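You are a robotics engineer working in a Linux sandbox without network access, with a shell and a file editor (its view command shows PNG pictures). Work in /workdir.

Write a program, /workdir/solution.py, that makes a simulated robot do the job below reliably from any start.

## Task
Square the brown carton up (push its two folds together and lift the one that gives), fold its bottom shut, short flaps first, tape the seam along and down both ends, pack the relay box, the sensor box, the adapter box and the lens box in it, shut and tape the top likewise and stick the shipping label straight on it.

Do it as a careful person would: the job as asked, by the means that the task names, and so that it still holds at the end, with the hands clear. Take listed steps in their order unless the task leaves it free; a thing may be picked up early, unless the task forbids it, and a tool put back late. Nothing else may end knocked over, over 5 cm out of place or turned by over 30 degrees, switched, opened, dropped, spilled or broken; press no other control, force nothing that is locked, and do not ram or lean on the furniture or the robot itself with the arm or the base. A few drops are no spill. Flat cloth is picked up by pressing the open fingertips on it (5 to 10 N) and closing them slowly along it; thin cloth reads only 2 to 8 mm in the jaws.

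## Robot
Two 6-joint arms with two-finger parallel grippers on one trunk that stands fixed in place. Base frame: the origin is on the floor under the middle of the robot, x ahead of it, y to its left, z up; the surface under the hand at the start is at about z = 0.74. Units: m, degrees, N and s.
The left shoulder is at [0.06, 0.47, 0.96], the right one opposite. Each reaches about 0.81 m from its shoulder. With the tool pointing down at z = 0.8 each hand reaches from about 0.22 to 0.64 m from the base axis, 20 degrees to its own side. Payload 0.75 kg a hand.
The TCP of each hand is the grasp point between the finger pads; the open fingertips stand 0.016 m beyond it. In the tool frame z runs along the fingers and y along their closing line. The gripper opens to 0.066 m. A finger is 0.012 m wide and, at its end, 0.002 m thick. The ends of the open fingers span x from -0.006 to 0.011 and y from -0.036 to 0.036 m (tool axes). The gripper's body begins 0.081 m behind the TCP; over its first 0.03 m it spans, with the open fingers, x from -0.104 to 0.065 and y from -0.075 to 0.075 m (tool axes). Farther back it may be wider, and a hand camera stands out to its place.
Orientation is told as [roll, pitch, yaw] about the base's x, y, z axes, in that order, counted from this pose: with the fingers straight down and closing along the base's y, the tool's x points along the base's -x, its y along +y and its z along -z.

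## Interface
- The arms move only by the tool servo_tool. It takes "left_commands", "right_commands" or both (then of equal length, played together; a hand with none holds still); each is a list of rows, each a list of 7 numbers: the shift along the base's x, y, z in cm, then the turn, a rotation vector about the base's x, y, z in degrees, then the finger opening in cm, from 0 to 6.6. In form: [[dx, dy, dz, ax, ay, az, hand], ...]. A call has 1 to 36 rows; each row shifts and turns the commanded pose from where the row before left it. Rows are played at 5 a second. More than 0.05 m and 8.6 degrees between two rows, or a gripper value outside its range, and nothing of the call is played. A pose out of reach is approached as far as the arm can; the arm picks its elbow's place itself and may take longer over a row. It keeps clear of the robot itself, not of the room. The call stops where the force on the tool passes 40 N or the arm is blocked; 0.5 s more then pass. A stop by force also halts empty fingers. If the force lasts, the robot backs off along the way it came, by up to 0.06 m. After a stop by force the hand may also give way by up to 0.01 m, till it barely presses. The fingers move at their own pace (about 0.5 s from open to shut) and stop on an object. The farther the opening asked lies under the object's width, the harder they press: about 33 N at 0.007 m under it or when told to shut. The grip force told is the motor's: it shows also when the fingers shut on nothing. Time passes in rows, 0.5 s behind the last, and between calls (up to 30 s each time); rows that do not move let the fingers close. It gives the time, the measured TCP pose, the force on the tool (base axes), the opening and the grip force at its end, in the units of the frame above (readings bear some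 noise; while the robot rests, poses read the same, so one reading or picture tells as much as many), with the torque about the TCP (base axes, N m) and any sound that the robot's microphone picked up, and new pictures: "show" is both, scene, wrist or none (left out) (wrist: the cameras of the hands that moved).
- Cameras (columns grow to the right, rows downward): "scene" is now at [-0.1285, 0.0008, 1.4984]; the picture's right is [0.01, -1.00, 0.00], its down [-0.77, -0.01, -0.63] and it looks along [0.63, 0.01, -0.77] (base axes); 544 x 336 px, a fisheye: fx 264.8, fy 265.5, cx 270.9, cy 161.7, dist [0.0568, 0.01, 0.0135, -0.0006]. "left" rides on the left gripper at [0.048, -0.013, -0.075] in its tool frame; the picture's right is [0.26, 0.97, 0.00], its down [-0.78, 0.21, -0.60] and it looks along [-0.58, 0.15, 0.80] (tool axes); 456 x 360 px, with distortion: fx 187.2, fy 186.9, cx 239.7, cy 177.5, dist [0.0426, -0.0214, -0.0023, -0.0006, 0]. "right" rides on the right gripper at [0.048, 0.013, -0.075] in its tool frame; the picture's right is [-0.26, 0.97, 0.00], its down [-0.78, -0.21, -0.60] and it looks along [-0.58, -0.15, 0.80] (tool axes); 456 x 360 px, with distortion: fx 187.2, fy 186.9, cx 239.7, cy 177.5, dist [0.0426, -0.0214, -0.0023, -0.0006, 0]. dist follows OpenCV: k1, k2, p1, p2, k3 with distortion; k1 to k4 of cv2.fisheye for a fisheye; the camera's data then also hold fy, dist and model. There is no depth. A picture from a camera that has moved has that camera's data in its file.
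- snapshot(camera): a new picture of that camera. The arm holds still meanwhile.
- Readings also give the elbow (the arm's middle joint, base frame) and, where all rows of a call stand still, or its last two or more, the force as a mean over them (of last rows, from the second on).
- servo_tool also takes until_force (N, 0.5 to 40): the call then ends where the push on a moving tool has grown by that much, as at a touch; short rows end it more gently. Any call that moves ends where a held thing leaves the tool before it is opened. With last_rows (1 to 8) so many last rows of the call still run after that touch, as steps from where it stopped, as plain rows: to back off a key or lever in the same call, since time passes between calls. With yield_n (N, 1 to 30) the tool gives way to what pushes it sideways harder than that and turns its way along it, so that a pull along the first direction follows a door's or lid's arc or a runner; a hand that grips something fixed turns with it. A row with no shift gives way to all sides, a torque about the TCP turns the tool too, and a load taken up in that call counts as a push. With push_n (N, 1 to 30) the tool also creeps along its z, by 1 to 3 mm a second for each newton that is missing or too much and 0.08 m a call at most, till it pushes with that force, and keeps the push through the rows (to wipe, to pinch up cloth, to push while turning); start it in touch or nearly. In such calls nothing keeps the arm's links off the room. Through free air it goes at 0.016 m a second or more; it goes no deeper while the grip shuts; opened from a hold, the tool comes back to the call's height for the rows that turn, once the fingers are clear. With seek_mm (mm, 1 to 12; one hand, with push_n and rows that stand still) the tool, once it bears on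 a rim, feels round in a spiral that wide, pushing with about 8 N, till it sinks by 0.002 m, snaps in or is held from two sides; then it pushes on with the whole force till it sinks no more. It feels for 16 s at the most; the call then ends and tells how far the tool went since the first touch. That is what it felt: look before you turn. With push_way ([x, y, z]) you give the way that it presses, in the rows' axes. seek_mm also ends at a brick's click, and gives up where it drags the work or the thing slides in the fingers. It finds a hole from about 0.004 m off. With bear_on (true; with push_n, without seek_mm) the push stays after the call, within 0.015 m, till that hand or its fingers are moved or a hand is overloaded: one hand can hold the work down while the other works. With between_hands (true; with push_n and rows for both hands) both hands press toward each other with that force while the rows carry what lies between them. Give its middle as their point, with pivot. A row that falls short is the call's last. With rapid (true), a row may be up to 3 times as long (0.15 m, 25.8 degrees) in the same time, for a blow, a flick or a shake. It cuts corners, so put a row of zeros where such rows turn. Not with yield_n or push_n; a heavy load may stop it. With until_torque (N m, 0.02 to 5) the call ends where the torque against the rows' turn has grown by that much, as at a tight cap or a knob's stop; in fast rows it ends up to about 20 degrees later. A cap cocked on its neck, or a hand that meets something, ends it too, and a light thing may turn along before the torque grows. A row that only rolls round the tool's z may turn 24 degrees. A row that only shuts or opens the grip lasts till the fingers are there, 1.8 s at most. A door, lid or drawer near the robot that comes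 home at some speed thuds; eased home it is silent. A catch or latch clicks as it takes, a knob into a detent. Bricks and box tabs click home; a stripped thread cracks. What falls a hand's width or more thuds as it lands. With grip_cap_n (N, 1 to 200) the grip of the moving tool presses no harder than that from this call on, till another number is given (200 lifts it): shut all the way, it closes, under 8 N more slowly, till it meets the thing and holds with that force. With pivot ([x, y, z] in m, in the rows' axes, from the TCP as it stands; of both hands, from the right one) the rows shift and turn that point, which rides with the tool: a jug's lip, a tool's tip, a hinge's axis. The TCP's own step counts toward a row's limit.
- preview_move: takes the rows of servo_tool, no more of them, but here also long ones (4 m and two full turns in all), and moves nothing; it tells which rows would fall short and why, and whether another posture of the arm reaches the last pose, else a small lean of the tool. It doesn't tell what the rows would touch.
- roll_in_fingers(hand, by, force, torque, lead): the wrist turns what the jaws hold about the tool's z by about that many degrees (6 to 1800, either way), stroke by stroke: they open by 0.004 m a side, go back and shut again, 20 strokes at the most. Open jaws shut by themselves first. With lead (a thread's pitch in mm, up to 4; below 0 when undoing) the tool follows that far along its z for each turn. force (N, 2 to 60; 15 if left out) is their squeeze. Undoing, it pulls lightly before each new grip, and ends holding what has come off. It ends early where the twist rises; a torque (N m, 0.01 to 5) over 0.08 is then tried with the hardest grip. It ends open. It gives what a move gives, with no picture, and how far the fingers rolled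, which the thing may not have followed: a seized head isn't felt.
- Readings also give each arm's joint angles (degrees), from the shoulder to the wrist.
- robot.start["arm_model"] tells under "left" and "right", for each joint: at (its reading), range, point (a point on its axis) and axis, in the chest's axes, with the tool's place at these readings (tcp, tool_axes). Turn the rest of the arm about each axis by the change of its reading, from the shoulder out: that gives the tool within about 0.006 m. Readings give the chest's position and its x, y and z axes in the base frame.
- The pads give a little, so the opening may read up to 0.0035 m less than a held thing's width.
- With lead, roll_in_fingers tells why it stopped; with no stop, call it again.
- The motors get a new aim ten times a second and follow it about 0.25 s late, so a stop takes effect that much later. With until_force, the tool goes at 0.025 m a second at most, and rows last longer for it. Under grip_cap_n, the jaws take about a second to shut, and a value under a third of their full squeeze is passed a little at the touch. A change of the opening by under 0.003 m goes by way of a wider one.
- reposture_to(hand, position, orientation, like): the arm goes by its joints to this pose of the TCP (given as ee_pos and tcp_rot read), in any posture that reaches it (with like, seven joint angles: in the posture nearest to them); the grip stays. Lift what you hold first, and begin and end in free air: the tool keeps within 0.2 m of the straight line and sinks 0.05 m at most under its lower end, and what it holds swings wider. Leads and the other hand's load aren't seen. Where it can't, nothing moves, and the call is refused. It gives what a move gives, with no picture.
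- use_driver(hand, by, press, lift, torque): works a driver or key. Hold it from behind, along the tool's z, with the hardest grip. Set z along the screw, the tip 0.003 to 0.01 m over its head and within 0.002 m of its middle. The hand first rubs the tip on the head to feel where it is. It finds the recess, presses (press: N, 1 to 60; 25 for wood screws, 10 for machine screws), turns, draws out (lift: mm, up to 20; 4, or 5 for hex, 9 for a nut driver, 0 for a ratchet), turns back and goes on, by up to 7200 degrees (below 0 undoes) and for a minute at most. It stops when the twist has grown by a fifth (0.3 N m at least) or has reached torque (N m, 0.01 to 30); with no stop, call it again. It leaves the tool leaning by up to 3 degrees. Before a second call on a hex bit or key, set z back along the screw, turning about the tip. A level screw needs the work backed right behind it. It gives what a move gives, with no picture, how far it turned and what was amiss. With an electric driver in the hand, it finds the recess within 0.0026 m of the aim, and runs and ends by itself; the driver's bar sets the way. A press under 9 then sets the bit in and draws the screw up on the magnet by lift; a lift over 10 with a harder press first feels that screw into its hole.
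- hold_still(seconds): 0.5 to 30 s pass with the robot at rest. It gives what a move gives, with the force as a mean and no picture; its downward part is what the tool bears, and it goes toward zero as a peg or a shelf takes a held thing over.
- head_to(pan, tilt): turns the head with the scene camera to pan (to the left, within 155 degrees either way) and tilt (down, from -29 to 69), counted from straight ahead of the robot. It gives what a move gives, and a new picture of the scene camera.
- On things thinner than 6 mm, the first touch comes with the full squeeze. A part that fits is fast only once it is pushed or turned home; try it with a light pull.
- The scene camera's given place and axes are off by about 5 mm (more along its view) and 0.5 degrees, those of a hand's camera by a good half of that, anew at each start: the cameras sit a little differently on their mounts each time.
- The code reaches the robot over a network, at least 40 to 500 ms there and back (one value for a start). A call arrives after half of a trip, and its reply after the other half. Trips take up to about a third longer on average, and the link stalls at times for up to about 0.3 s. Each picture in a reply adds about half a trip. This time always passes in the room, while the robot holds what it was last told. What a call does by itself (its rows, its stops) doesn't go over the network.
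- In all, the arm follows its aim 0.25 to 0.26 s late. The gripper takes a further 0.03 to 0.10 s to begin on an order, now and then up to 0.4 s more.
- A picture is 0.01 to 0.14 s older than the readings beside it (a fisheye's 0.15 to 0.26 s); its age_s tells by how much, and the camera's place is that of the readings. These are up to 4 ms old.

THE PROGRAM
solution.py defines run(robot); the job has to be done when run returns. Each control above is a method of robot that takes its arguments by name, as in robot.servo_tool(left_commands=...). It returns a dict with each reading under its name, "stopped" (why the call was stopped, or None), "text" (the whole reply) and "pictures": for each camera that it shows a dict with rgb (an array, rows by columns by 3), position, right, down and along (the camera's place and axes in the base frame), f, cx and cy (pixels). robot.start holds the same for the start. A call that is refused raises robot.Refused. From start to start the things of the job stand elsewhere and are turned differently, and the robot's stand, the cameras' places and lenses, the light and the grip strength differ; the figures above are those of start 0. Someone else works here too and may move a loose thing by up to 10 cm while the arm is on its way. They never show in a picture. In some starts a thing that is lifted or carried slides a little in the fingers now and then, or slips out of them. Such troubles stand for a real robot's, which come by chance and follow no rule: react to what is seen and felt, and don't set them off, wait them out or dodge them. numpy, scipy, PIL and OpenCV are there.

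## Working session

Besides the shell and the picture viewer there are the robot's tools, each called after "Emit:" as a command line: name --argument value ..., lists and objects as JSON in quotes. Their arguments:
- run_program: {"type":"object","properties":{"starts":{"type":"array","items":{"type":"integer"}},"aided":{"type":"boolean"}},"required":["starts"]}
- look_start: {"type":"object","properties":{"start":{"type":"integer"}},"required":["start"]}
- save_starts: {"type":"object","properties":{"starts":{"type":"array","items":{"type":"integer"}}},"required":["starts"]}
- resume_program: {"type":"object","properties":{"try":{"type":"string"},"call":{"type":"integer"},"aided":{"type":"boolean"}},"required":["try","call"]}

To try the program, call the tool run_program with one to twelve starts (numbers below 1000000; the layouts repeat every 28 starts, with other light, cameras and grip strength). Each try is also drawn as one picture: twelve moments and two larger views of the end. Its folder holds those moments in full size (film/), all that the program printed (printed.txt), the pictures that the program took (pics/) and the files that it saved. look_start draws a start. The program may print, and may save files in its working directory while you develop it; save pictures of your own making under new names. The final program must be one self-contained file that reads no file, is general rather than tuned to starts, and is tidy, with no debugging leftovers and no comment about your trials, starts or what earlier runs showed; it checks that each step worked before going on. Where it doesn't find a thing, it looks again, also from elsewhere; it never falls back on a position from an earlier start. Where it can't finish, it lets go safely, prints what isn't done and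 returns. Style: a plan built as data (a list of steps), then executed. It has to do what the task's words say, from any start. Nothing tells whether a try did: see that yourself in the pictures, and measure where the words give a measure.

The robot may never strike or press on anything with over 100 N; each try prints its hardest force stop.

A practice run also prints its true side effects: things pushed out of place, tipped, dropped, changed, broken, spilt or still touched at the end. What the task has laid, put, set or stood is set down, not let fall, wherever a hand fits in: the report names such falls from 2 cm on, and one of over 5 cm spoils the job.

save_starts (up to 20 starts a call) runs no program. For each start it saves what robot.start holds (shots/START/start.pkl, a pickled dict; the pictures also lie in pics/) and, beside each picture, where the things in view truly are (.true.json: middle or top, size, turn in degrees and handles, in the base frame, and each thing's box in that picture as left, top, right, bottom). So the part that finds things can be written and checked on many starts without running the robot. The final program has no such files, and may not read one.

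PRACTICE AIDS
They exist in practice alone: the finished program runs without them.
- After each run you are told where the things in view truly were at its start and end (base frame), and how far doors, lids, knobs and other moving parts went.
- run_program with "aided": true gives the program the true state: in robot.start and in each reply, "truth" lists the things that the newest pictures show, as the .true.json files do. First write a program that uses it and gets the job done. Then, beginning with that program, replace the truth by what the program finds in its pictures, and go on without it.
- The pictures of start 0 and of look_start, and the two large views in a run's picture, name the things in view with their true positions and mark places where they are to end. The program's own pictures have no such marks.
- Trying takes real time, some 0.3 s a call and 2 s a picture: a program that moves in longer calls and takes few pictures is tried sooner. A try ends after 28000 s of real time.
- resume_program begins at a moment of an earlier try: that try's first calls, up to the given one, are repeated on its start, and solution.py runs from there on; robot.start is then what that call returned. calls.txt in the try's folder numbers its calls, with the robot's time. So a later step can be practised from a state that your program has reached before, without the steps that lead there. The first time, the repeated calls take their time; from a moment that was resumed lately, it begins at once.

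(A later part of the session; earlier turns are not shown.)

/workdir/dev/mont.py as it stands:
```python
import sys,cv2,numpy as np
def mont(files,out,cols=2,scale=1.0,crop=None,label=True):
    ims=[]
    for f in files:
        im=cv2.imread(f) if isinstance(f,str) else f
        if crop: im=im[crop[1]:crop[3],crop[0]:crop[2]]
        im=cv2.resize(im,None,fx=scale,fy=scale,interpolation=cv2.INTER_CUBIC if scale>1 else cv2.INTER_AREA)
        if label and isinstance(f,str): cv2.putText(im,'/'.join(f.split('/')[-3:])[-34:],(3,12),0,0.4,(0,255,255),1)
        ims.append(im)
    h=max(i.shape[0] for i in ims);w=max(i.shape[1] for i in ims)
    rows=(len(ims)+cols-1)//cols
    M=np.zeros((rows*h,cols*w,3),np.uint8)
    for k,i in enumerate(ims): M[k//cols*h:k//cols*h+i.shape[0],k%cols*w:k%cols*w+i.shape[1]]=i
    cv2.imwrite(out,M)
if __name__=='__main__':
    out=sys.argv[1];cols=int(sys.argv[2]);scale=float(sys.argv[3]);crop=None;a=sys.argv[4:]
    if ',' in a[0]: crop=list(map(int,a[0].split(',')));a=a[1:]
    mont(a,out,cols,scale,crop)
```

Emit:
run_program --starts '[17,11,36,42,20,28,31,35,44,30]' --aided true

```text
start 17: the program ran to its end; ended at 257 s after 111 calls; force stops 0; side effects: none; picture: runs/051_start17/film.png
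truly, at the start (base frame, m): relay box middle [0.47, 0.22, 0.755], turned 3.0 degrees; brown carton inside top [0.365, 0.03, 0.818], turned -90.0 degrees; sensor box middle [0.335, 0.22, 0.756], turned -2.0 degrees; adapter box middle [0.605, 0.08, 0.757], turned -86.0 degrees; lens box middle [0.595, 0.21, 0.762], turned -5.0 degrees; shipping label middle [0.635, -0.115, 0.815], turned -90.0 degrees; brown carton back bottom flap middle [0.321, -0.12, 0.751], turned to 0.0 degrees (shut 90.0, open 0.0); brown carton back wall middle [0.41, -0.12, 0.751], turned to 178.0 degrees (shut 90.0, open 0.0); brown carton front bottom flap middle [0.321, 0.03, 0.742], turned to 0.0 degrees (shut 90.0, open 0.0); brown carton left bottom flap middle [0.325, 0.06, 0.748], turned to 0.0 degrees (shut 90.0, open 0.0); brown carton left wall middle [0.41, 0.06, 0.748], turned to 2.0 degrees (shut 90.0, open 0.0); brown carton back top flap middle [0.499, -0.12, 0.751], turned to 0.0 degrees (shut 90.0, open 0.0); brown carton front top flap middle [0.499, 0.03, 0.742], turned to 0.0 degrees (shut 90.0, open 0.0); brown carton left top flap middle [0.495, 0.06, 0.748], turned to 0.0 degrees (shut 90.0, open 0.0); red tape gun middle [0.459, -0.313, 0.769], turned 5.0 degrees; label feeder middle [0.661, -0.115, 0.777], turned -90.0 degrees
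truly, at the end (base frame, m): brown carton middle [0.294, -0.075, 0.866], turned -59.0 degrees; relay box middle [0.47, 0.22, 0.755], turned 3.0 degrees; brown carton inside top [0.36, -0.036, 0.911], turned -59.0 degrees; sensor box middle [0.335, 0.22, 0.756], turned -2.0 degrees; adapter box middle [0.605, 0.08, 0.757], turned -86.0 degrees; lens box middle [0.595, 0.21, 0.762], turned -5.0 degrees; shipping label middle [0.635, -0.115, 0.815], turned -90.0 degrees; brown carton front bottom flap middle [0.294, -0.075, 0.955], turned to 0.6 degrees (shut 90.0, open 0.0); brown carton right bottom flap middle [0.424, -0.159, 0.951], turned to 0.0 degrees (shut 90.0, open 0.0); brown carton back bottom flap middle [0.446, -0.058, 0.955], turned to 0.0 degrees (shut 90.0, open 0.0); brown carton left bottom flap middle [0.317, 0.026, 0.951], turned to -0.0 degrees (shut 90.0, open 0.0); brown carton right wall middle [0.424, -0.159, 0.866], turned to 65.3 degrees (shut 90.0, open 0.0); brown carton back wall middle [0.446, -0.058, 0.866], turned to 114.7 degrees (shut 90.0, open 0.0); brown carton left wall middle [0.317, 0.026, 0.866], turned to 65.3 degrees (shut 90.0, open 0.0); brown carton front top flap middle [0.294, -0.075, 0.778], turned to -0.0 degrees (shut 90.0, open 0.0)
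truly, parts that move: brown carton back bottom flap turns from 90 (shut) to 0 (open) degrees: 0 at the start, 0 to 0 on the way, 0 at the end; brown carton back wall turns from 90 (shut) to 0 (open) degrees: 178 at the start, 45 to 178 on the way, 114.7 at the end; brown carton front bottom flap turns from 90 (shut) to 0 (open) degrees: 0 at the start, 0 to 0.6 on the way, 0.6 at the end; brown carton left bottom flap turns from 90 (shut) to 0 (open) degrees: 0 at the start, 0 to 0 on the way, -0 at the end; brown carton left wall turns from 90 (shut) to 0 (open) degrees: 2 at the start, 2 to 135 on the way, 65.3 at the end; brown carton back top flap turns from 90 (shut) to 0 (open) degrees: 0 at the start, 0 to 0.5 on the way, 0.5 at the end; brown carton front top flap turns from 90 (shut) to 0 (open) degrees: 0 at the start, 0 to 0 on the way, -0 at the end; brown carton left top flap turns from 90 (shut) to 0 (open) degrees: 0 at the start, 0 to 0 on the way, -0 at the end
Failed: stand it bottom up

start 11: the program ran to its end; ended at 997 s after 436 calls; force stops 0; side effects: none; picture: runs/051_start11/film.png
truly, at the start (base frame, m): relay box middle [0.49, 0.22, 0.755], turned 7.0 degrees; brown carton inside top [0.36, -0.003, 0.818], turned -98.0 degrees; sensor box middle [0.326, 0.218, 0.756], turned -4.0 degrees; adapter box middle [0.642, 0.08, 0.757], turned -81.0 degrees; lens box middle [0.607, 0.162, 0.762], turned 3.0 degrees; shipping label middle [0.604, -0.097, 0.815], turned -107.0 degrees; brown carton back wall middle [0.382, -0.157, 0.751], turned to 178.0 degrees (shut 90.0, open 0.0); brown carton back top flap middle [0.47, -0.17, 0.751], turned to 0.0 degrees (shut 90.0, open 0.0); brown carton back bottom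 flap middle [0.294, -0.145, 0.751], turned to 0.0 degrees (shut 90.0, open 0.0); brown carton left bottom flap middle [0.324, 0.033, 0.748], turned to 0.0 degrees (shut 90.0, open 0.0); red tape gun middle [0.525, -0.286, 0.769], turned 5.0 degrees; brown carton left wall middle [0.408, 0.021, 0.748], turned to 2.0 degrees (shut 90.0, open 0.0); brown carton front top flap middle [0.492, -0.022, 0.742], turned to 0.0 degrees (shut 90.0, open 0.0); brown carton front bottom flap middle [0.316, 0.004, 0.742], turned to 0.0 degrees (shut 90.0, open 0.0); brown carton left top flap middle [0.492, 0.008, 0.748], turned to 0.0 degrees (shut 90.0, open 0.0); label feeder middle [0.629, -0.105, 0.777], turned -107.0 degrees
truly, at the end (base frame, m): brown carton middle [0.392, 0.11, 0.792], turned -72.0 degrees; shipping label middle [0.294, 0.062, 0.845], turned 17.0 degrees; brown carton right top flap middle [0.341, 0.024, 0.839], turned to 90.0 degrees (shut 90.0, open 0.0); brown carton right wall middle [0.352, -0.013, 0.792], turned to 91.9 degrees (shut 90.0, open 0.0); brown carton back top flap middle [0.281, 0.079, 0.843], turned to 90.3 degrees (shut 90.0, open 0.0); brown carton front top flap middle [0.356, 0.099, 0.843], turned to 90.2 degrees (shut 90.0, open 0.0); brown carton back wall middle [0.245, 0.068, 0.792], turned to 88.1 degrees (shut 90.0, open 0.0); brown carton left top flap middle [0.296, 0.154, 0.839], turned to 90.0 degrees (shut 90.0, open 0.0); brown carton left wall middle [0.285, 0.19, 0.792], turned to 91.9 degrees (shut 90.0, open 0.0); label feeder middle [0.629, -0.105, 0.777], turned -107.0 degrees; red tape gun middle [0.524, -0.29, 0.769], turned 6.0 degrees
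truly, parts that move: brown carton back wall turns from 90 (shut) to 0 (open) degrees: 178 at the start, 45 to 178 on the way, 88.1 at the end; brown carton back top flap turns from 90 (shut) to 0 (open) degrees: 0 at the start, -59.9 to 90.3 on the way, 90.3 at the end; brown carton back bottom flap turns from 90 (shut) to 0 (open) degrees: 0 at the start, 0 to 90.3 on the way, 90 at the end; brown carton left bottom flap turns from 90 (shut) to 0 (open) degrees: 0 at the start, 0 to 138.9 on the way, 89.7 at the end; brown carton left wall turns from 90 (shut) to 0 (open) degrees: 2 at the start, 2 to 135 on the way, 91.9 at the end; brown carton front top flap turns from 90 (shut) to 0 (open) degrees: 0 at the start, -63 to 90.3 on the way, 90.2 at the end; brown carton front bottom flap turns from 90 (shut) to 0 (open) degrees: 0 at the start, 0 to 90.3 on the way, 90 at the end; brown carton left top flap turns from 90 (shut) to 0 (open) degrees: 0 at the start, 0 to 120.6 on the way, 90 at the end
The carton is packed, taped and labelled.

start 36: the program ran to its end; ended at 733 s after 321 calls; force stops 0; side effects: none; picture: runs/051_start36/film.png
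truly, at the start (base frame, m): relay box middle [0.481, 0.235, 0.755], turned 7.0 degrees; brown carton inside top [0.375, 0.046, 0.818], turned -113.0 degrees; sensor box middle [0.313, 0.198, 0.756], turned 7.0 degrees; adapter box middle [0.632, 0.083, 0.757], turned -107.0 degrees; lens box middle [0.654, 0.177, 0.762], turned -7.0 degrees; shipping label middle [0.61, -0.066, 0.815], turned -85.0 degrees; brown carton back wall middle [0.357, -0.11, 0.751], turned to 178.0 degrees (shut 90.0, open 0.0); brown carton back bottom flap middle [0.275, -0.075, 0.751], turned to 0.0 degrees (shut 90.0, open 0.0); brown carton back top flap middle [0.438, -0.145, 0.751], turned to 0.0 degrees (shut 90.0, open 0.0); brown carton front bottom flap middle [0.334, 0.063, 0.742], turned to 0.0 degrees (shut 90.0, open 0.0); brown carton left wall middle [0.427, 0.056, 0.748], turned to 2.0 degrees (shut 90.0, open 0.0); brown carton left bottom flap middle [0.349, 0.089, 0.748], turned to 0.0 degrees (shut 90.0, open 0.0); brown carton front top flap middle [0.497, -0.007, 0.742], turned to 0.0 degrees (shut 90.0, open 0.0); brown carton left top flap middle [0.506, 0.022, 0.748], turned to 0.0 degrees (shut 90.0, open 0.0); red tape gun middle [0.453, -0.31, 0.769], turned 7.0 degrees; label feeder middle [0.636, -0.064, 0.777], turned -85.0 degrees
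truly, at the end (base frame, m): brown carton middle [0.285, -0.04, 0.792], turned 109.0 degrees; relay box middle [0.333, -0.065, 0.762], turned 107.0 degrees; brown carton inside top [0.357, -0.016, 0.748], turned 109.0 degrees; sensor box middle [0.402, -0.048, 0.763], turned 107.0 degrees; adapter box middle [0.445, 0.194, 0.767], turned -98.0 degrees; lens box middle [0.343, 0.19, 0.762], turned -1.0 degrees; shipping label middle [0.61, -0.066, 0.815], turned -85.0 degrees; brown carton right top flap middle [0.324, 0.082, 0.877], turned to 0.0 degrees (shut 90.0, open 0.0); brown carton back top flap middle [0.449, 0.008, 0.877], turned to -28.5 degrees (shut 90.0, open 0.0); brown carton right wall middle [0.325, 0.082, 0.792], turned to 92.4 degrees (shut 90.0, open 0.0); brown carton back wall middle [0.432, 0.002, 0.792], turned to 87.6 degrees (shut 90.0, open 0.0); brown carton right bottom flap middle [0.335, 0.046, 0.746], turned to 89.9 degrees (shut 90.0, open 0.0); brown carton back bottom flap middle [0.396, -0.01, 0.742], turned to 90.1 degrees (shut 90.0, open 0.0); brown carton front top flap middle [0.267, -0.046, 0.876], turned to -28.9 degrees (shut 90.0, open 0.0); brown carton left top flap middle [0.392, -0.12, 0.877], turned to -0.0 degrees (shut 90.0, open 0.0); brown carton left bottom flap middle [0.382, -0.084, 0.746], turned to 89.9 degrees (shut 90.0, open 0.0)
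truly, parts that move: brown carton back wall turns from 90 (shut) to 0 (open) degrees: 178 at the start, 45 to 178 on the way, 87.6 at the end; brown carton back bottom flap turns from 90 (shut) to 0 (open) degrees: 0 at the start, 0 to 90.3 on the way, 90.1 at the end; brown carton back top flap turns from 90 (shut) to 0 (open) degrees: 0 at the start, -60.8 to 0.5 on the way, -28.5 at the end; brown carton front bottom flap turns from 90 (shut) to 0 (open) degrees: 0 at the start, 0 to 90.3 on the way, 90.2 at the end; brown carton left wall turns from 90 (shut) to 0 (open) degrees: 2 at the start, 2 to 135 on the way, 92.4 at the end; brown carton left bottom flap turns from 90 (shut) to 0 (open) degrees: 0 at the start, 0 to 136.3 on the way, 89.9 at the end; brown carton front top flap turns from 90 (shut) to 0 (open) degrees: 0 at the start, -62 to 2.4 on the way, -28.9 at the end; brown carton left top flap turns from 90 (shut) to 0 (open) degrees: 0 at the start, 0 to 0 on the way, -0 at the end
Failed: pack the adapter box

start 42: the program ran to its end; ended at 1100 s after 461 calls; force stops 0; side effects: none; picture: runs/051_start42/film.png
truly, at the start (base frame, m): brown carton middle [0.418, 0.018, 0.742], turned -87.0 degrees; relay box middle [0.49, 0.22, 0.755], turned -5.0 degrees; brown carton inside top [0.374, 0.015, 0.818], turned -87.0 degrees; sensor box middle [0.319, 0.216, 0.756], turned 1.0 degrees; adapter box middle [0.653, 0.1, 0.757], turned -93.0 degrees; lens box middle [0.618, 0.192, 0.762], turned -25.0 degrees; shipping label middle [0.638, -0.061, 0.815], turned -68.0 degrees; brown carton back bottom flap middle [0.338, -0.137, 0.751], turned to 0.0 degrees (shut 90.0, open 0.0); brown carton front bottom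 flap middle [0.329, 0.012, 0.742], turned to 0.0 degrees (shut 90.0, open 0.0); brown carton left bottom flap middle [0.332, 0.043, 0.748], turned to 0.0 degrees (shut 90.0, open 0.0); brown carton back wall middle [0.427, -0.132, 0.751], turned to 178.0 degrees (shut 90.0, open 0.0); brown carton left wall middle [0.416, 0.048, 0.748], turned to 2.0 degrees (shut 90.0, open 0.0); brown carton back top flap middle [0.515, -0.127, 0.751], turned to 0.0 degrees (shut 90.0, open 0.0); brown carton front top flap middle [0.507, 0.023, 0.742], turned to 0.0 degrees (shut 90.0, open 0.0); brown carton left top flap middle [0.501, 0.052, 0.748], turned to 0.0 degrees (shut 90.0, open 0.0); red tape gun middle [0.466, -0.31, 0.769], turned 4.0 degrees
truly, at the end (base frame, m): brown carton middle [0.378, 0.113, 0.792], turned -70.0 degrees; shipping label middle [0.283, 0.062, 0.845], turned 19.0 degrees; brown carton right top flap middle [0.33, 0.026, 0.839], turned to 90.0 degrees (shut 90.0, open 0.0); brown carton right wall middle [0.342, -0.01, 0.792], turned to 92.2 degrees (shut 90.0, open 0.0); brown carton back top flap middle [0.268, 0.08, 0.843], turned to 90.3 degrees (shut 90.0, open 0.0); brown carton front top flap middle [0.343, 0.1, 0.843], turned to 90.2 degrees (shut 90.0, open 0.0); brown carton back wall middle [0.232, 0.067, 0.792], turned to 87.8 degrees (shut 90.0, open 0.0); brown carton left top flap middle [0.28, 0.154, 0.839], turned to 90.0 degrees (shut 90.0, open 0.0); brown carton left wall middle [0.269, 0.19, 0.792], turned to 92.2 degrees (shut 90.0, open 0.0); red tape gun middle [0.467, -0.313, 0.769], turned 3.0 degrees; label feeder middle [0.662, -0.052, 0.777], turned -68.0 degrees
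truly, parts that move: brown carton back bottom flap turns from 90 (shut) to 0 (open) degrees: 0 at the start, 0 to 90.3 on the way, 90 at the end; brown carton front bottom flap turns from 90 (shut) to 0 (open) degrees: 0 at the start, 0 to 90.3 on the way, 90 at the end; brown carton left bottom flap turns from 90 (shut) to 0 (open) degrees: 0 at the start, 0 to 138 on the way, 89.7 at the end; brown carton back wall turns from 90 (shut) to 0 (open) degrees: 178 at the start, 45 to 178 on the way, 87.8 at the end; brown carton left wall turns from 90 (shut) to 0 (open) degrees: 2 at the start, 2 to 135 on the way, 92.2 at the end; brown carton back top flap turns from 90 (shut) to 0 (open) degrees: 0 at the start, -59.4 to 90.3 on the way, 90.3 at the end; brown carton front top flap turns from 90 (shut) to 0 (open) degrees: 0 at the start, -64.8 to 90.3 on the way, 90.2 at the end; brown carton left top flap turns from 90 (shut) to 0 (open) degrees: 0 at the start, 0 to 121.5 on the way, 90 at the end
The carton is packed, taped and labelled.

start 20: the program ran to its end; ended at 1191 s after 449 calls; force stops 0; side effects: none; picture: runs/051_start20/film.png
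truly, at the start (base frame, m): brown carton middle [0.41, 0.03, 0.742], turned -90.0 degrees; relay box middle [0.47, 0.22, 0.755], turned 3.0 degrees; brown carton inside top [0.365, 0.03, 0.818], turned -90.0 degrees; sensor box middle [0.335, 0.22, 0.756], turned -2.0 degrees; adapter box middle [0.605, 0.08, 0.757], turned -86.0 degrees; lens box middle [0.595, 0.21, 0.762], turned -5.0 degrees; shipping label middle [0.635, -0.115, 0.815], turned -90.0 degrees; brown carton back bottom flap middle [0.321, -0.12, 0.751], turned to 0.0 degrees (shut 90.0, open 0.0); brown carton back wall middle [0.41, -0.12, 0.751], turned to 178.0 degrees (shut 90.0, open 0.0); brown carton front bottom flap middle [0.321, 0.03, 0.742], turned to 0.0 degrees (shut 90.0, open 0.0); brown carton back top flap middle [0.499, -0.12, 0.751], turned to 0.0 degrees (shut 90.0, open 0.0); brown carton left bottom flap middle [0.325, 0.06, 0.748], turned to 0.0 degrees (shut 90.0, open 0.0); brown carton left wall middle [0.41, 0.06, 0.748], turned to 2.0 degrees (shut 90.0, open 0.0); brown carton front top flap middle [0.499, 0.03, 0.742], turned to 0.0 degrees (shut 90.0, open 0.0); red tape gun middle [0.459, -0.313, 0.769], turned 5.0 degrees; brown carton left top flap middle [0.495, 0.06, 0.748], turned to 0.0 degrees (shut 90.0, open 0.0)
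truly, at the end (base frame, m): brown carton middle [0.403, 0.108, 0.792], turned -71.0 degrees; shipping label middle [0.311, 0.054, 0.845], turned 20.0 degrees; brown carton right top flap middle [0.354, 0.021, 0.839], turned to 90.0 degrees (shut 90.0, open 0.0); brown carton right wall middle [0.365, -0.015, 0.792], turned to 92.1 degrees (shut 90.0, open 0.0); brown carton back top flap middle [0.293, 0.075, 0.843], turned to 90.3 degrees (shut 90.0, open 0.0); brown carton front top flap middle [0.367, 0.096, 0.843], turned to 90.2 degrees (shut 90.0, open 0.0); brown carton back wall middle [0.257, 0.063, 0.792], turned to 87.9 degrees (shut 90.0, open 0.0); brown carton left top flap middle [0.306, 0.15, 0.839], turned to 90.0 degrees (shut 90.0, open 0.0); brown carton left wall middle [0.295, 0.186, 0.792], turned to 92.1 degrees (shut 90.0, open 0.0); red tape gun middle [0.46, -0.314, 0.769], turned 4.0 degrees; label feeder middle [0.661, -0.115, 0.777], turned -90.0 degrees
truly, parts that move: brown carton back bottom flap turns from 90 (shut) to 0 (open) degrees: 0 at the start, 0 to 90.3 on the way, 90 at the end; brown carton back wall turns from 90 (shut) to 0 (open) degrees: 178 at the start, 45 to 178 on the way, 87.9 at the end; brown carton front bottom flap turns from 90 (shut) to 0 (open) degrees: 0 at the start, 0 to 90.3 on the way, 90 at the end; brown carton back top flap turns from 90 (shut) to 0 (open) degrees: 0 at the start, -60.5 to 90.3 on the way, 90.3 at the end; brown carton left bottom flap turns from 90 (shut) to 0 (open) degrees: 0 at the start, 0 to 138.1 on the way, 89.7 at the end; brown carton left wall turns from 90 (shut) to 0 (open) degrees: 2 at the start, 2 to 135 on the way, 92.1 at the end; brown carton front top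 flap turns from 90 (shut) to 0 (open) degrees: 0 at the start, -65.9 to 90.3 on the way, 90.2 at the end; brown carton left top flap turns from 90 (shut) to 0 (open) degrees: 0 at the start, 0 to 120.2 on the way, 90 at the end
The carton is packed, taped and labelled.

start 28: the program ran to its end; ended at 275 s after 116 calls; force stops 0; side effects: none; picture: runs/051_start28/film.png
truly, at the start (base frame, m): brown carton middle [0.381, 0.029, 0.742], turned -77.0 degrees; relay box middle [0.463, 0.218, 0.755], turned 30.0 degrees; brown carton inside top [0.338, 0.019, 0.818], turned -77.0 degrees; sensor box middle [0.338, 0.2, 0.756], turned 4.0 degrees; adapter box middle [0.638, 0.064, 0.757], turned -84.0 degrees; lens box middle [0.594, 0.232, 0.762], turned -28.0 degrees; shipping label middle [0.624, -0.143, 0.815], turned -77.0 degrees; brown carton back bottom flap middle [0.327, -0.137, 0.751], turned to 0.0 degrees (shut 90.0, open 0.0); brown carton front bottom flap middle [0.294, 0.009, 0.742], turned to 0.0 degrees (shut 90.0, open 0.0); brown carton left bottom flap middle [0.292, 0.04, 0.748], turned to 0.0 degrees (shut 90.0, open 0.0); brown carton back wall middle [0.414, -0.118, 0.751], turned to 178.0 degrees (shut 90.0, open 0.0); brown carton left wall middle [0.375, 0.058, 0.748], turned to 2.0 degrees (shut 90.0, open 0.0); brown carton left top flap middle [0.458, 0.076, 0.748], turned to 0.0 degrees (shut 90.0, open 0.0); brown carton back top flap middle [0.5, -0.098, 0.751], turned to 0.0 degrees (shut 90.0, open 0.0); brown carton front top flap middle [0.468, 0.048, 0.742], turned to 0.0 degrees (shut 90.0, open 0.0); red tape gun middle [0.429, -0.308, 0.769], turned 6.0 degrees
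truly, at the end (base frame, m): brown carton middle [0.296, -0.068, 0.866], turned -63.0 degrees; relay box middle [0.463, 0.218, 0.755], turned 30.0 degrees; brown carton inside top [0.365, -0.034, 0.911], turned -63.0 degrees; sensor box middle [0.338, 0.2, 0.756], turned 4.0 degrees; adapter box middle [0.638, 0.064, 0.757], turned -84.0 degrees; lens box middle [0.594, 0.232, 0.762], turned -28.0 degrees; shipping label middle [0.624, -0.143, 0.815], turned -77.0 degrees; brown carton front bottom flap middle [0.296, -0.068, 0.955], turned to 0.4 degrees (shut 90.0, open 0.0); brown carton right bottom flap middle [0.42, -0.16, 0.951], turned to -0.0 degrees (shut 90.0, open 0.0); brown carton back bottom flap middle [0.449, -0.061, 0.955], turned to 0.0 degrees (shut 90.0, open 0.0); brown carton left bottom flap middle [0.326, 0.031, 0.951], turned to 0.0 degrees (shut 90.0, open 0.0); brown carton right wall middle [0.42, -0.16, 0.866], turned to 65.4 degrees (shut 90.0, open 0.0); brown carton back wall middle [0.449, -0.061, 0.866], turned to 114.6 degrees (shut 90.0, open 0.0); brown carton left wall middle [0.326, 0.031, 0.866], turned to 65.4 degrees (shut 90.0, open 0.0); brown carton front top flap middle [0.296, -0.068, 0.778], turned to -0.4 degrees (shut 90.0, open 0.0); brown carton right top flap middle [0.42, -0.16, 0.782], turned to -0.0 degrees (shut 90.0, open 0.0)
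truly, parts that move: brown carton back bottom flap turns from 90 (shut) to 0 (open) degrees: 0 at the start, 0 to 0 on the way, 0 at the end; brown carton front bottom flap turns from 90 (shut) to 0 (open) degrees: 0 at the start, 0 to 0.4 on the way, 0.4 at the end; brown carton left bottom flap turns from 90 (shut) to 0 (open) degrees: 0 at the start, 0 to 0 on the way, 0 at the end; brown carton back wall turns from 90 (shut) to 0 (open) degrees: 178 at the start, 45 to 178 on the way, 114.6 at the end; brown carton left wall turns from 90 (shut) to 0 (open) degrees: 2 at the start, 2 to 135 on the way, 65.4 at the end; brown carton left top flap turns from 90 (shut) to 0 (open) degrees: 0 at the start, 0 to 0 on the way, 0 at the end; brown carton back top flap turns from 90 (shut) to 0 (open) degrees: 0 at the start, 0 to 0.6 on the way, 0.6 at the end; brown carton front top flap turns from 90 (shut) to 0 (open) degrees: 0 at the start, -0.4 to 0 on the way, -0.4 at the end
Failed: stand it bottom up

start 31: the program ran to its end; ended at 1049 s after 442 calls; force stops 0; side effects: none; picture: runs/051_start31/film.png
truly, at the start (base frame, m): brown carton middle [0.435, 0.021, 0.742], turned -84.0 degrees; relay box middle [0.491, 0.213, 0.755], turned 8.0 degrees; brown carton inside top [0.391, 0.017, 0.818], turned -84.0 degrees; sensor box middle [0.328, 0.209, 0.756], turned 31.0 degrees; adapter box middle [0.617, 0.133, 0.757], turned -72.0 degrees; lens box middle [0.599, 0.224, 0.762], turned 1.0 degrees; shipping label middle [0.63, -0.112, 0.815], turned -79.0 degrees; brown carton back bottom flap middle [0.362, -0.137, 0.751], turned to 0.0 degrees (shut 90.0, open 0.0); brown carton front bottom flap middle [0.347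, 0.012, 0.742], turned to 0.0 degrees (shut 90.0, open 0.0); brown carton back wall middle [0.45, -0.128, 0.751], turned to 178.0 degrees (shut 90.0, open 0.0); brown carton left bottom flap middle [0.348, 0.043, 0.748], turned to 0.0 degrees (shut 90.0, open 0.0); brown carton left wall middle [0.432, 0.051, 0.748], turned to 2.0 degrees (shut 90.0, open 0.0); brown carton left top flap middle [0.517, 0.059, 0.748], turned to 0.0 degrees (shut 90.0, open 0.0); brown carton back top flap middle [0.538, -0.119, 0.751], turned to 0.0 degrees (shut 90.0, open 0.0); brown carton front top flap middle [0.524, 0.03, 0.742], turned to 0.0 degrees (shut 90.0, open 0.0); red tape gun middle [0.479, -0.299, 0.769], turned 9.0 degrees
truly, at the end (base frame, m): brown carton middle [0.394, 0.113, 0.792], turned -71.0 degrees; shipping label middle [0.296, 0.064, 0.845], turned 17.0 degrees; brown carton right top flap middle [0.344, 0.026, 0.839], turned to 90.0 degrees (shut 90.0, open 0.0); brown carton right wall middle [0.354, -0.011, 0.792], turned to 92.2 degrees (shut 90.0, open 0.0); brown carton back top flap middle [0.283, 0.081, 0.843], turned to 90.3 degrees (shut 90.0, open 0.0); brown carton front top flap middle [0.357, 0.1, 0.843], turned to 90.3 degrees (shut 90.0, open 0.0); brown carton back wall middle [0.246, 0.068, 0.792], turned to 87.8 degrees (shut 90.0, open 0.0); brown carton left top flap middle [0.296, 0.155, 0.839], turned to 90.0 degrees (shut 90.0, open 0.0); brown carton left wall middle [0.285, 0.192, 0.792], turned to 92.2 degrees (shut 90.0, open 0.0); red tape gun middle [0.476, -0.308, 0.769], turned 13.0 degrees; label feeder middle [0.656, -0.106, 0.777], turned -79.0 degrees
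truly, parts that move: brown carton back bottom flap turns from 90 (shut) to 0 (open) degrees: 0 at the start, 0 to 90.3 on the way, 90 at the end; brown carton front bottom flap turns from 90 (shut) to 0 (open) degrees: 0 at the start, 0 to 90.3 on the way, 90 at the end; brown carton back wall turns from 90 (shut) to 0 (open) degrees: 178 at the start, 45 to 178 on the way, 87.8 at the end; brown carton left bottom flap turns from 90 (shut) to 0 (open) degrees: 0 at the start, 0 to 135 on the way, 89.7 at the end; brown carton left wall turns from 90 (shut) to 0 (open) degrees: 2 at the start, 2 to 135 on the way, 92.2 at the end; brown carton left top flap turns from 90 (shut) to 0 (open) degrees: 0 at the start, 0 to 119.7 on the way, 90 at the end; brown carton back top flap turns from 90 (shut) to 0 (open) degrees: 0 at the start, -58 to 90.3 on the way, 90.3 at the end; brown carton front top flap turns from 90 (shut) to 0 (open) degrees: 0 at the start, -62.3 to 90.3 on the way, 90.3 at the end
The carton is packed, taped and labelled.

start 35: the program ran to its end; ended at 794 s after 302 calls; force stops 0; side effects: none; picture: runs/051_start35/film.png
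truly, at the start (base frame, m): brown carton middle [0.384, -0.013, 0.742], turned -69.0 degrees; relay box middle [0.468, 0.204, 0.755], turned 10.0 degrees; brown carton inside top [0.343, -0.029, 0.818], turned -69.0 degrees; sensor box middle [0.326, 0.213, 0.756], turned -11.0 degrees; adapter box middle [0.622, 0.082, 0.757], turned -74.0 degrees; lens box middle [0.599, 0.23, 0.762], turned -23.0 degrees; shipping label middle [0.626, -0.057, 0.815], turned -93.0 degrees; brown carton left top flap middle [0.453, 0.046, 0.748], turned to 0.0 degrees (shut 90.0, open 0.0); brown carton left bottom flap middle [0.294, -0.015, 0.748], turned to 0.0 degrees (shut 90.0, open 0.0); brown carton left wall middle [0.374, 0.015, 0.748], turned to 2.0 degrees (shut 90.0, open 0.0); brown carton front bottom flap middle [0.301, -0.044, 0.742], turned to 0.0 degrees (shut 90.0, open 0.0); brown carton front top flap middle [0.467, 0.019, 0.742], turned to 0.0 degrees (shut 90.0, open 0.0); brown carton back bottom flap middle [0.355, -0.184, 0.751], turned to 0.0 degrees (shut 90.0, open 0.0); brown carton back wall middle [0.438, -0.153, 0.751], turned to 178.0 degrees (shut 90.0, open 0.0); brown carton back top flap middle [0.521, -0.121, 0.751], turned to 0.0 degrees (shut 90.0, open 0.0)
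truly, at the end (base frame, m): brown carton middle [0.281, -0.038, 0.792], turned 106.0 degrees; relay box middle [0.33, -0.062, 0.762], turned 103.0 degrees; brown carton inside top [0.355, -0.016, 0.748], turned 106.0 degrees; sensor box middle [0.399, -0.049, 0.763], turned 105.0 degrees; adapter box middle [0.59, 0.128, 0.777], turned -63.0 degrees; lens box middle [0.346, 0.188, 0.762], turned 0.0 degrees; shipping label middle [0.626, -0.057, 0.815], turned -93.0 degrees; brown carton right top flap middle [0.325, 0.083, 0.877], turned to -0.0 degrees (shut 90.0, open 0.0); brown carton back top flap middle [0.449, 0.005, 0.876], turned to -30.4 degrees (shut 90.0, open 0.0)
truly, parts that move: brown carton left top flap turns from 90 (shut) to 0 (open) degrees: 0 at the start, 0 to 0 on the way, -0 at the end; brown carton left bottom flap turns from 90 (shut) to 0 (open) degrees: 0 at the start, 0 to 136.7 on the way, 89.9 at the end; brown carton left wall turns from 90 (shut) to 0 (open) degrees: 2 at the start, 2 to 135 on the way, 92.4 at the end; brown carton front bottom flap turns from 90 (shut) to 0 (open) degrees: 0 at the start, 0 to 90.3 on the way, 90.2 at the end; brown carton front top flap turns from 90 (shut) to 0 (open) degrees: 0 at the start, -63.9 to 1.7 on the way, -30.4 at the end; brown carton back bottom flap turns from 90 (shut) to 0 (open) degrees: 0 at the start, 0 to 90.3 on the way, 90.1 at the end; brown carton back wall turns from 90 (shut) to 0 (open) degrees: 178 at the start, 45 to 178 on the way, 87.6 at the end; brown carton back top flap turns from 90 (shut) to 0 (open) degrees: 0 at the start, -62.9 to 0.7 on the way, -30.4 at the end
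Failed: pack the adapter box

start 44: the program ran to its end; ended at 292 s after 111 calls; force stops 0; side effects: none; picture: runs/051_start44/film.png
truly, at the start (base frame, m): brown carton middle [0.433, -0.003, 0.742], turned -118.0 degrees; relay box middle [0.465, 0.231, 0.755], turned 0.0 degrees; brown carton inside top [0.394, 0.018, 0.818], turned -118.0 degrees; sensor box middle [0.311, 0.225, 0.756], turned 22.0 degrees; adapter box middle [0.615, 0.098, 0.757], turned -100.0 degrees; lens box middle [0.632, 0.215, 0.762], turned 11.0 degrees; shipping label middle [0.65, -0.138, 0.815], turned -93.0 degrees; brown carton back wall middle [0.361, -0.135, 0.751], turned to 178.0 degrees (shut 90.0, open 0.0); brown carton back bottom flap middle [0.283, -0.092, 0.751], turned to 0.0 degrees (shut 90.0, open 0.0); brown carton back top flap middle [0.44, -0.177, 0.751], turned to 0.0 degrees (shut 90.0, open 0.0); brown carton front bottom flap middle [0.355, 0.039, 0.742], turned to 0.0 degrees (shut 90.0, open 0.0); brown carton left wall middle [0.447, 0.024, 0.748], turned to 2.0 degrees (shut 90.0, open 0.0); brown carton left bottom flap middle [0.373, 0.064, 0.748], turned to 0.0 degrees (shut 90.0, open 0.0); brown carton front top flap middle [0.511, -0.045, 0.742], turned to 0.0 degrees (shut 90.0, open 0.0); brown carton left top flap middle [0.522, -0.017, 0.748], turned to 0.0 degrees (shut 90.0, open 0.0); red tape gun middle [0.459, -0.313, 0.769], turned 5.0 degrees
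truly, at the end (base frame, m): brown carton middle [0.294, -0.077, 0.866], turned -61.0 degrees; relay box middle [0.465, 0.231, 0.755], turned 0.0 degrees; brown carton inside top [0.361, -0.04, 0.911], turned -61.0 degrees; sensor box middle [0.311, 0.225, 0.756], turned 22.0 degrees; adapter box middle [0.615, 0.098, 0.757], turned -100.0 degrees; lens box middle [0.632, 0.215, 0.762], turned 11.0 degrees; shipping label middle [0.65, -0.138, 0.815], turned -93.0 degrees; brown carton front bottom flap middle [0.294, -0.077, 0.955], turned to 0.4 degrees (shut 90.0, open 0.0); brown carton right bottom flap middle [0.421, -0.162, 0.951], turned to 0.0 degrees (shut 90.0, open 0.0); brown carton back bottom flap middle [0.447, -0.06, 0.955], turned to 0.0 degrees (shut 90.0, open 0.0); brown carton left bottom flap middle [0.319, 0.025, 0.951], turned to -0.0 degrees (shut 90.0, open 0.0); brown carton right wall middle [0.422, -0.162, 0.866], turned to 66.6 degrees (shut 90.0, open 0.0); brown carton back wall middle [0.447, -0.06, 0.866], turned to 113.4 degrees (shut 90.0, open 0.0); brown carton left wall middle [0.319, 0.025, 0.866], turned to 66.6 degrees (shut 90.0, open 0.0); brown carton front top flap middle [0.295, -0.077, 0.778], turned to 0.7 degrees (shut 90.0, open 0.0)
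truly, parts that move: brown carton back wall turns from 90 (shut) to 0 (open) degrees: 178 at the start, 45 to 178 on the way, 113.4 at the end; brown carton back bottom flap turns from 90 (shut) to 0 (open) degrees: 0 at the start, 0 to 0 on the way, 0 at the end; brown carton back top flap turns from 90 (shut) to 0 (open) degrees: 0 at the start, 0 to 0 on the way, -0 at the end; brown carton front bottom flap turns from 90 (shut) to 0 (open) degrees: 0 at the start, 0 to 0.4 on the way, 0.4 at the end; brown carton left wall turns from 90 (shut) to 0 (open) degrees: 2 at the start, 2 to 135 on the way, 66.6 at the end; brown carton left bottom flap turns from 90 (shut) to 0 (open) degrees: 0 at the start, 0 to 0 on the way, -0 at the end; brown carton front top flap turns from 90 (shut) to 0 (open) degrees: 0 at the start, 0 to 0.7 on the way, 0.7 at the end; brown carton left top flap turns from 90 (shut) to 0 (open) degrees: 0 at the start, 0 to 0 on the way, -0 at the end
Failed: stand it bottom up

start 30: the program ran to its end; ended at 1071 s after 454 calls; force stops 3, the hardest at 40 N; side effects: none; picture: runs/051_start30/film.png
truly, at the start (base frame, m): brown carton middle [0.378, 0.049, 0.742], turned -89.0 degrees; relay box middle [0.495, 0.197, 0.755], turned 2.0 degrees; brown carton inside top [0.333, 0.049, 0.818], turned -89.0 degrees; sensor box middle [0.336, 0.225, 0.756], turned 10.0 degrees; adapter box middle [0.61, 0.071, 0.757], turned -99.0 degrees; lens box middle [0.643, 0.177, 0.762], turned 2.0 degrees; shipping label middle [0.651, -0.126, 0.815], turned -72.0 degrees; brown carton back wall middle [0.379, -0.101, 0.751], turned to 178.0 degrees (shut 90.0, open 0.0); brown carton back bottom flap middle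 [0.29, -0.102, 0.751], turned to 0.0 degrees (shut 90.0, open 0.0); brown carton back top flap middle [0.468, -0.1, 0.751], turned to 0.0 degrees (shut 90.0, open 0.0); brown carton left wall middle [0.377, 0.079, 0.748], turned to 2.0 degrees (shut 90.0, open 0.0); brown carton left top flap middle [0.462, 0.08, 0.748], turned to 0.0 degrees (shut 90.0, open 0.0); brown carton left bottom flap middle [0.292, 0.078, 0.748], turned to 0.0 degrees (shut 90.0, open 0.0); red tape gun middle [0.418, -0.297, 0.769], turned 3.0 degrees; brown carton front bottom flap middle [0.289, 0.048, 0.742], turned to 0.0 degrees (shut 90.0, open 0.0); brown carton front top flap middle [0.466, 0.05, 0.742], turned to 0.0 degrees (shut 90.0, open 0.0)
truly, at the end (base frame, m): brown carton middle [0.41, 0.115, 0.792], turned -69.0 degrees; relay box middle [0.357, 0.142, 0.762], turned -70.0 degrees; brown carton inside top [0.339, 0.087, 0.748], turned -69.0 degrees; sensor box middle [0.29, 0.12, 0.763], turned -71.0 degrees; adapter box middle [0.323, 0.033, 0.764], turned -69.0 degrees; lens box middle [0.385, 0.054, 0.77], turned 112.0 degrees; shipping label middle [0.65, -0.126, 0.815], turned -72.0 degrees; label feeder middle [0.677, -0.118, 0.777], turned -73.0 degrees; red tape gun middle [0.416, -0.297, 0.769], turned 4.0 degrees; brown carton right wall middle [0.376, -0.01, 0.792], turned to 92.1 degrees (shut 90.0, open 0.0); brown carton right top flap middle [0.364, 0.026, 0.839], turned to 90.0 degrees (shut 90.0, open 0.0); power adapter middle [0.59, -0.428, 0.756], turned -93.0 degrees; power adapter middle [0.684, -0.43, 0.756], turned -87.0 degrees; brown carton front top flap middle [0.375, 0.101, 0.843], turned to 90.3 degrees (shut 90.0, open 0.0); brown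 carton right bottom flap middle [0.364, 0.026, 0.745], turned to 89.7 degrees (shut 90.0, open 0.0); leaflet middle [0.894, -0.071, 0.873], turned -94.0 degrees
truly, parts that move: brown carton back wall turns from 90 (shut) to 0 (open) degrees: 178 at the start, 45 to 178 on the way, 87.9 at the end; brown carton back bottom flap turns from 90 (shut) to 0 (open) degrees: 0 at the start, 0 to 90.3 on the way, 90 at the end; brown carton back top flap turns from 90 (shut) to 0 (open) degrees: 0 at the start, -59.4 to 90.3 on the way, 90.3 at the end; brown carton left wall turns from 90 (shut) to 0 (open) degrees: 2 at the start, 2 to 135 on the way, 92.1 at the end; brown carton left top flap turns from 90 (shut) to 0 (open) degrees: 0 at the start, 0 to 118.3 on the way, 90 at the end; brown carton left bottom flap turns from 90 (shut) to 0 (open) degrees: 0 at the start, 0 to 137.1 on the way, 89.7 at the end; brown carton front bottom flap turns from 90 (shut) to 0 (open) degrees: 0 at the start, 0 to 90.3 on the way, 90 at the end; brown carton front top flap turns from 90 (shut) to 0 (open) degrees: 0 at the start, -62.9 to 90.3 on the way, 90.3 at the end
Failed: take the label
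```

```bash
cd /workdir; for s in 36 35; do sed -n '/== pack the adapter/,$p' runs/051_start$s/log.txt | grep -v route | cut -c1-120 | sed 's/ b[btw]:.*//' | head -12; done;  sed -n '/== make room/,$p' runs/051_start30/log.txt | cut -c1-170 | sed 's/ b[btw]:.*//' | head -30; for d in runs/051_*; do awk '/ways/{w=$3 $4 $5 $6} /  draw/{d=$3" "$4" "$6" -> "$7" "$8" "$10; p=1; t=""; next} p&&/see (lens|adapter|relay|sensor)/{print substr(FILENAME,15,2), substr($3,1,3), w, d, "=>", $5,$6,$8,$9; p=0}' $d/log.txt; done
```

```text
#248 == pack the adapter box t=580 20:32:48
#249   see adapter box (632.7 82.3 740.0 y74.3) q0.60 n25 err [ 1. -1.] 1
#249   ways [(0.04, 30, 48, 36), (0.034, 60, 36, 36)]
#253   see adapter box (631.7 82.2 740.0 y73.7) q0.87 n135 err [-0. -1.] 1
#253   draw (631.7 82.2 740.0 y73.7) (460.0 190.0 740.0 y74.3)
#256   see adapter box (597.3 96.5 740.0 y63.9) q0.45 n43 err [11. -5.] -6
#256 look again for adapter box
#259   trim right [-3.8 -0.4  1.8]
#260   see adapter box (597.3 107.1 740.0 y73.7) q0.42 n18 err [11.  5.] 4
#262   see adapter box (595.7 95.7 740.0 y66.5) q0.74 n26 err [10. -6.] -4
#262   ways [(0.036, 30, 36, 36), (0.036, 210, -36, -36), (0.031, 60, 24, 36)]
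#266   see adapter box (573.5 96.2 740.0 y69.7) q0.43 n76 err [-13.  -6.] -0
#268 == pack the adapter box t=713 20:36:17
#269   see adapter box (617.4 81.9 740.0 y-76.8) q0.44 n18 err [-5. -0.] -3
#269   ways [(0.04, 180, 48, 36), (0.035, 0, -48, -36), (0.034, 210, 36, 36)]
#270   trim left [ 0.9 -0.1 -5.2]
#273   see adapter box (619.8 81.5 740.0 y-73.5) q0.79 n130 err [-2. -1.] 0
#273   draw (619.8 81.5 740.0 y-73.5) (460.0 190.0 740.0 y-76.8)
#276   see adapter box (627.1 95.4 740.0 y-137.1) q0.32 n33 err [ 37. -33.] 16
#276 look again for adapter box
#280   see adapter box (619.5 150.9 740.0 y-62.2) q0.39 n16 err [29. 23.] 1
#282   see adapter box (612.1 116.1 740.0 y-21.5) q0.39 n25 err [ 22. -12.] 41
#282 TROUBLE the adapter box is not to be seen as it should be
#282   SAID Trouble: the adapter box is not to be seen as it should be.
#426 == make room for the label t=1019 20:42:10
#429   see carton (384.0 -45.2 740.0 y19.0) q0.96 n137 err [-4. -2.] -1
#431   see carton (336.0 85.2 740.0 y20.4) q0.96 n131 err [-3. -2.] -1
#431 == take the label t=1032 20:42:27
#432   see label (646.9 -131.8 815.0 y18.3) q0.78 n24 err [-4. -6.] 0
#434   see label (645.4 -132.9 815.0 y17.0) q0.97 n75 err [-6. -7.] -1
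#434   pitch 35 [np.float64(-0.027), np.float64(-0.016), np.float64(-0.006), np.float64(0.005), 0.012]
#435   ! ['stopped in row 9 (right hand): the force on the tool passed its limit at 40 N (the readings are from after the stop); the commanded pose is now the me']
#435 TROUBLE stopped in row 9 (right hand): the force on the tool passed its limit at 40 N
#435   SAID Trouble: stopped in row 9 (right hand): the force on the tool passed its limit at 40 N.
#439   see label (643.7 -132.8 815.0 y15.8) q0.89 n66 err [-6. -6.] -2
#440   trim right [-0.8 -0.1 -4.8]
#441   see label (643.9 -133.4 815.0 y16.9) q0.97 n75 err [-6. -6.] -1
#441   pitch 35 [np.float64(-0.027), np.float64(-0.016), np.float64(-0.006), np.float64(0.005), 0.012]
#442   ! ['stopped in row 10 (right hand): the force on the tool passed its limit at 40 N (the readings are from after the stop); the commanded pose is now the m']
#442 TROUBLE stopped in row 10 (right hand): the force on the tool passed its limit at 40 N
#442   SAID Trouble: stopped in row 10 (right hand): the force on the tool passed its limit at 40 N.
#446   see label (644.0 -132.8 815.0 y16.2) q0.95 n72 err [-6. -7.] -2
#447   trim right [-0.7 -0.2 -5. ]
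#448   see label (644.0 -133.2 815.0 y17.2) q0.97 n75 err [-6. -7.] -1
#448   pitch 35 [np.float64(-0.027), np.float64(-0.016), np.float64(-0.006), np.float64(0.005), 0.012]
#449   ! ['stopped in row 10 (right hand): the force on the tool passed its limit at 40 N (the readings are from after the stop); the commanded pose is now the m']
#449 TROUBLE stopped in row 10 (right hand): the force on the tool passed its limit at 40 N
#449   SAID Trouble: stopped in row 10 (right hand): the force on the tool passed its limit at 40 N.
#449 IK left 0.0223 [ 14.  -3.  44.  29. 124. -12.]
#452 IK left 0.0938 [ 11.   4.  23.  39. 124.  -2.]
#454 END t=1071 20:43:22
11 len [(0.031,270,-36,-36), (610.5 158.0 y2.2) -> (340.0 190.0 y-0.0) => (341.6 188.6 y0.6) q0.88
11 ada [(0.039,210,48,36), (644.4 77.4 y-81.7) -> (460.0 190.0 y-81.5) => (538.8 138.4 y-72.1) q0.82
20 len [(0.053,90,12,24), (596.3 212.2 y-4.5) -> (340.0 190.0 y-0.0) => (343.5 189.8 y-0.3) q0.96
20 ada [(0.036,0,48,36), (607.7 82.0 y94.1) -> (460.0 190.0 y94.3) => (490.6 168.8 y96.1) q0.91
30 len [(0.039,120,24,12), (641.9 170.3 y1.7) -> (340.0 190.0 y0.0) => (342.1 189.8 y0.2) q0.93
30 ada [(0.038,30,36,36), (607.6 65.3 y80.9) -> (460.0 190.0 y81.0) => (462.0 187.1 y81.0) q0.92
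31 len [(0.037,300,-12,-24), (603.1 227.8 y1.4) -> (340.0 190.0 y0.0) => (344.2 191.4 y0.3) q0.93
31 ada [(0.044,180,36,36), (622.7 137.0 y-71.3) -> (460.0 190.0 y-69.3) => (465.3 189.5 y-69.2) q0.95
35 rel [(0.01,60,36,24), (428.4 149.0 y7.8) -> (460.0 190.0 y0.0) => (459.4 182.8 y0.8) q0.85
35 len [(0.058,60,-12,24), (598.0 228.9 y-22.6) -> (340.0 190.0 y-0.0) => (344.0 187.6 y0.2) q0.90
35 ada [(0.04,180,48,36), (619.8 81.5 y-73.5) -> (460.0 190.0 y-76.8) => (627.1 95.4 y-137.1) q0.32
36 len [(0.026,300,-36,-36), (654.4 174.3 y-6.1) -> (380.0 210.0 y0.0) => (381.4 210.4 y-1.1) q0.90
36 len [(0.056,60,24,24), (381.8 211.4 y-0.8) -> (340.0 190.0 y-0.0) => (343.9 189.1 y-0.5) q0.97
36 ada [(0.04,30,48,36), (631.7 82.2 y73.7) -> (460.0 190.0 y74.3) => (597.3 96.5 y63.9) q0.45
36 ada [(0.036,30,36,36), (586.8 99.6 y70.0) -> (460.0 190.0 y70.0) => (470.1 179.4 y70.2) q0.52
42 len [(0.032,300,-36,-24), (627.8 185.0 y-25.3) -> (340.0 210.0 y0.0) => (343.4 207.9 y-0.5) q0.96
42 ada [(0.039,30,48,36), (661.1 93.5 y86.1) -> (460.0 190.0 y85.6) => (627.2 101.1 y80.8) q0.54
42 ada [(0.042,30,36,36), (629.7 107.4 y81.4) -> (460.0 190.0 y81.4) => (479.6 179.7 y94.4) q0.99
```

```bash
cd /workdir && cat dev/calls.py | head -30; cat dev/lib.py | head -40; ls runs/051_start35/film | head -20
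```

```text
"""calls.py RUN_START FROM TO: what the calls did"""
exec(open('/workdir/dev/lib.py').read())
R=recs(sys.argv[1])
for k in range(int(sys.argv[2]),int(sys.argv[3])+1):
    n,kw,r=R[k];s=f'{k} {n[:5]} '
    if n=='snapshot': print(s,kw['camera']);continue
    for h in HANDS:
        c=kw.get(h+'_commands')
        if c: s+=f"{h[0]}{len(c)} {(np.array(r[h+'_ee_pos'])*1000).round().astype(int).tolist()} r{np.round(r[h+'_tcp_rot']).astype(int).tolist()} F{np.round(r[h+'_wrist_force']).astype(int).tolist()} g{r[h+'_finger_gap']*1000:.0f} "
    print(s,(r['stopped'] or '')[:28],*[l for l in r['text'].split('\n') if l.startswith('heard')])
import json,pickle,glob,sys,time,os
def note(*a,**k): print(*a)
for f in sorted(glob.glob('/workdir/src/*.py')): exec(compile(open(f).read(),f,'exec'))
sys.path.insert(0,'/workdir/dev')
from mont import mont
np.set_printoptions(precision=4,suppress=True,linewidth=200)
def loadv(f,white=None):
    c=json.load(open(f[:-4]+'.json')); c['rgb']=cv2.imread(f)[:,:,::-1].copy(); v=View(c); v.balance(v.table_colour() if white is None else white); return v
def canvas(v,s=2): return cv2.resize(v.rgb[:,:,::-1].astype(np.uint8),None,fx=s,fy=s,interpolation=cv2.INTER_CUBIC)
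def dots(im,uv,col,s=2,r=1):
    for p in np.reshape(uv,(-1,2)):
        if np.abs(p).max()<5000: cv2.circle(im,(int((p[0]+.5)*s*8-4),int((p[1]+.5)*s*8-4)),int(r*8),col,-1,cv2.LINE_AA,3)
def draw(im,fit,s=2,k=0,r=1):
    rim,e=fit.rims[k],fit.edges[k];uv=rim.pixels(fit.full)[0];ok=np.zeros(len(uv),bool);ok[e[0]]=np.abs(rim.misses(e,fit.full)-fit.x[8])<.8
    dots(im,uv[ok],(0,255,0),s,r);dots(im,uv[~ok],(255,0,255),s,r)
def recs(run):
    f=open(sorted(glob.glob(f'/workdir/runs/{run}*'))[0]+'/rec.pkl','rb');out=[]
    while True:
        try: out.append(pickle.load(f))
        except EOFError: return out
def show(T): return '(%.1f %.1f %.1f y%.1f)'%(*(T[:3,3]*1000),yaw_of(T))
class Player:
    """a rig that only reads what a run recorded"""
    Refused=KeyError
    def __init__(s,run): s.R=recs(run);s.start=s.R[0];s.k=0
    def snapshot(s,camera): return s.R[s.k][2]
def shots_of(run,upto=None):
    P=Player(run);rig=Rig(P);out=[]
    for k in range(1,upto or len(P.R)):
        P.k=k;n,kw,r=P.R[k]
        if n=='snapshot':
            c=kw['camera'];v=rig.look(c);out.append((c,rig.arms[c].q if c in HANDS else None,v))
        else: rig.take(r)
    return rig,out,P
def rig22(run):
    """rig for old runs on start 22 with the calibration of 041"""
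    if not os.path.exists('/tmp/c22.pkl'):
        rig,S,P=shots_of('041_start22');adjust(rig,S[:-1],locate(S[0][2],flat_carton(),level(.4,-.05,0),.16,45).T)
        pickle.dump((rig.mounts,{h:a.offset for h,a in rig.arms.items()},rig.whites),open('/tmp/c22.pkl','wb'))
    m,o,w=pickle.load(open('/tmp/c22.pkl','rb'));P=Player(run);rig=Rig(P);rig.mounts=m;rig.whites=w
00_0s.png
01_95s.png
02_224s.png
03_341s.png
04_481s.png
05_551s.png
06_591s.png
07_638s.png
08_696s.png
09_722s.png
10_773s.png
11_794s.png
```

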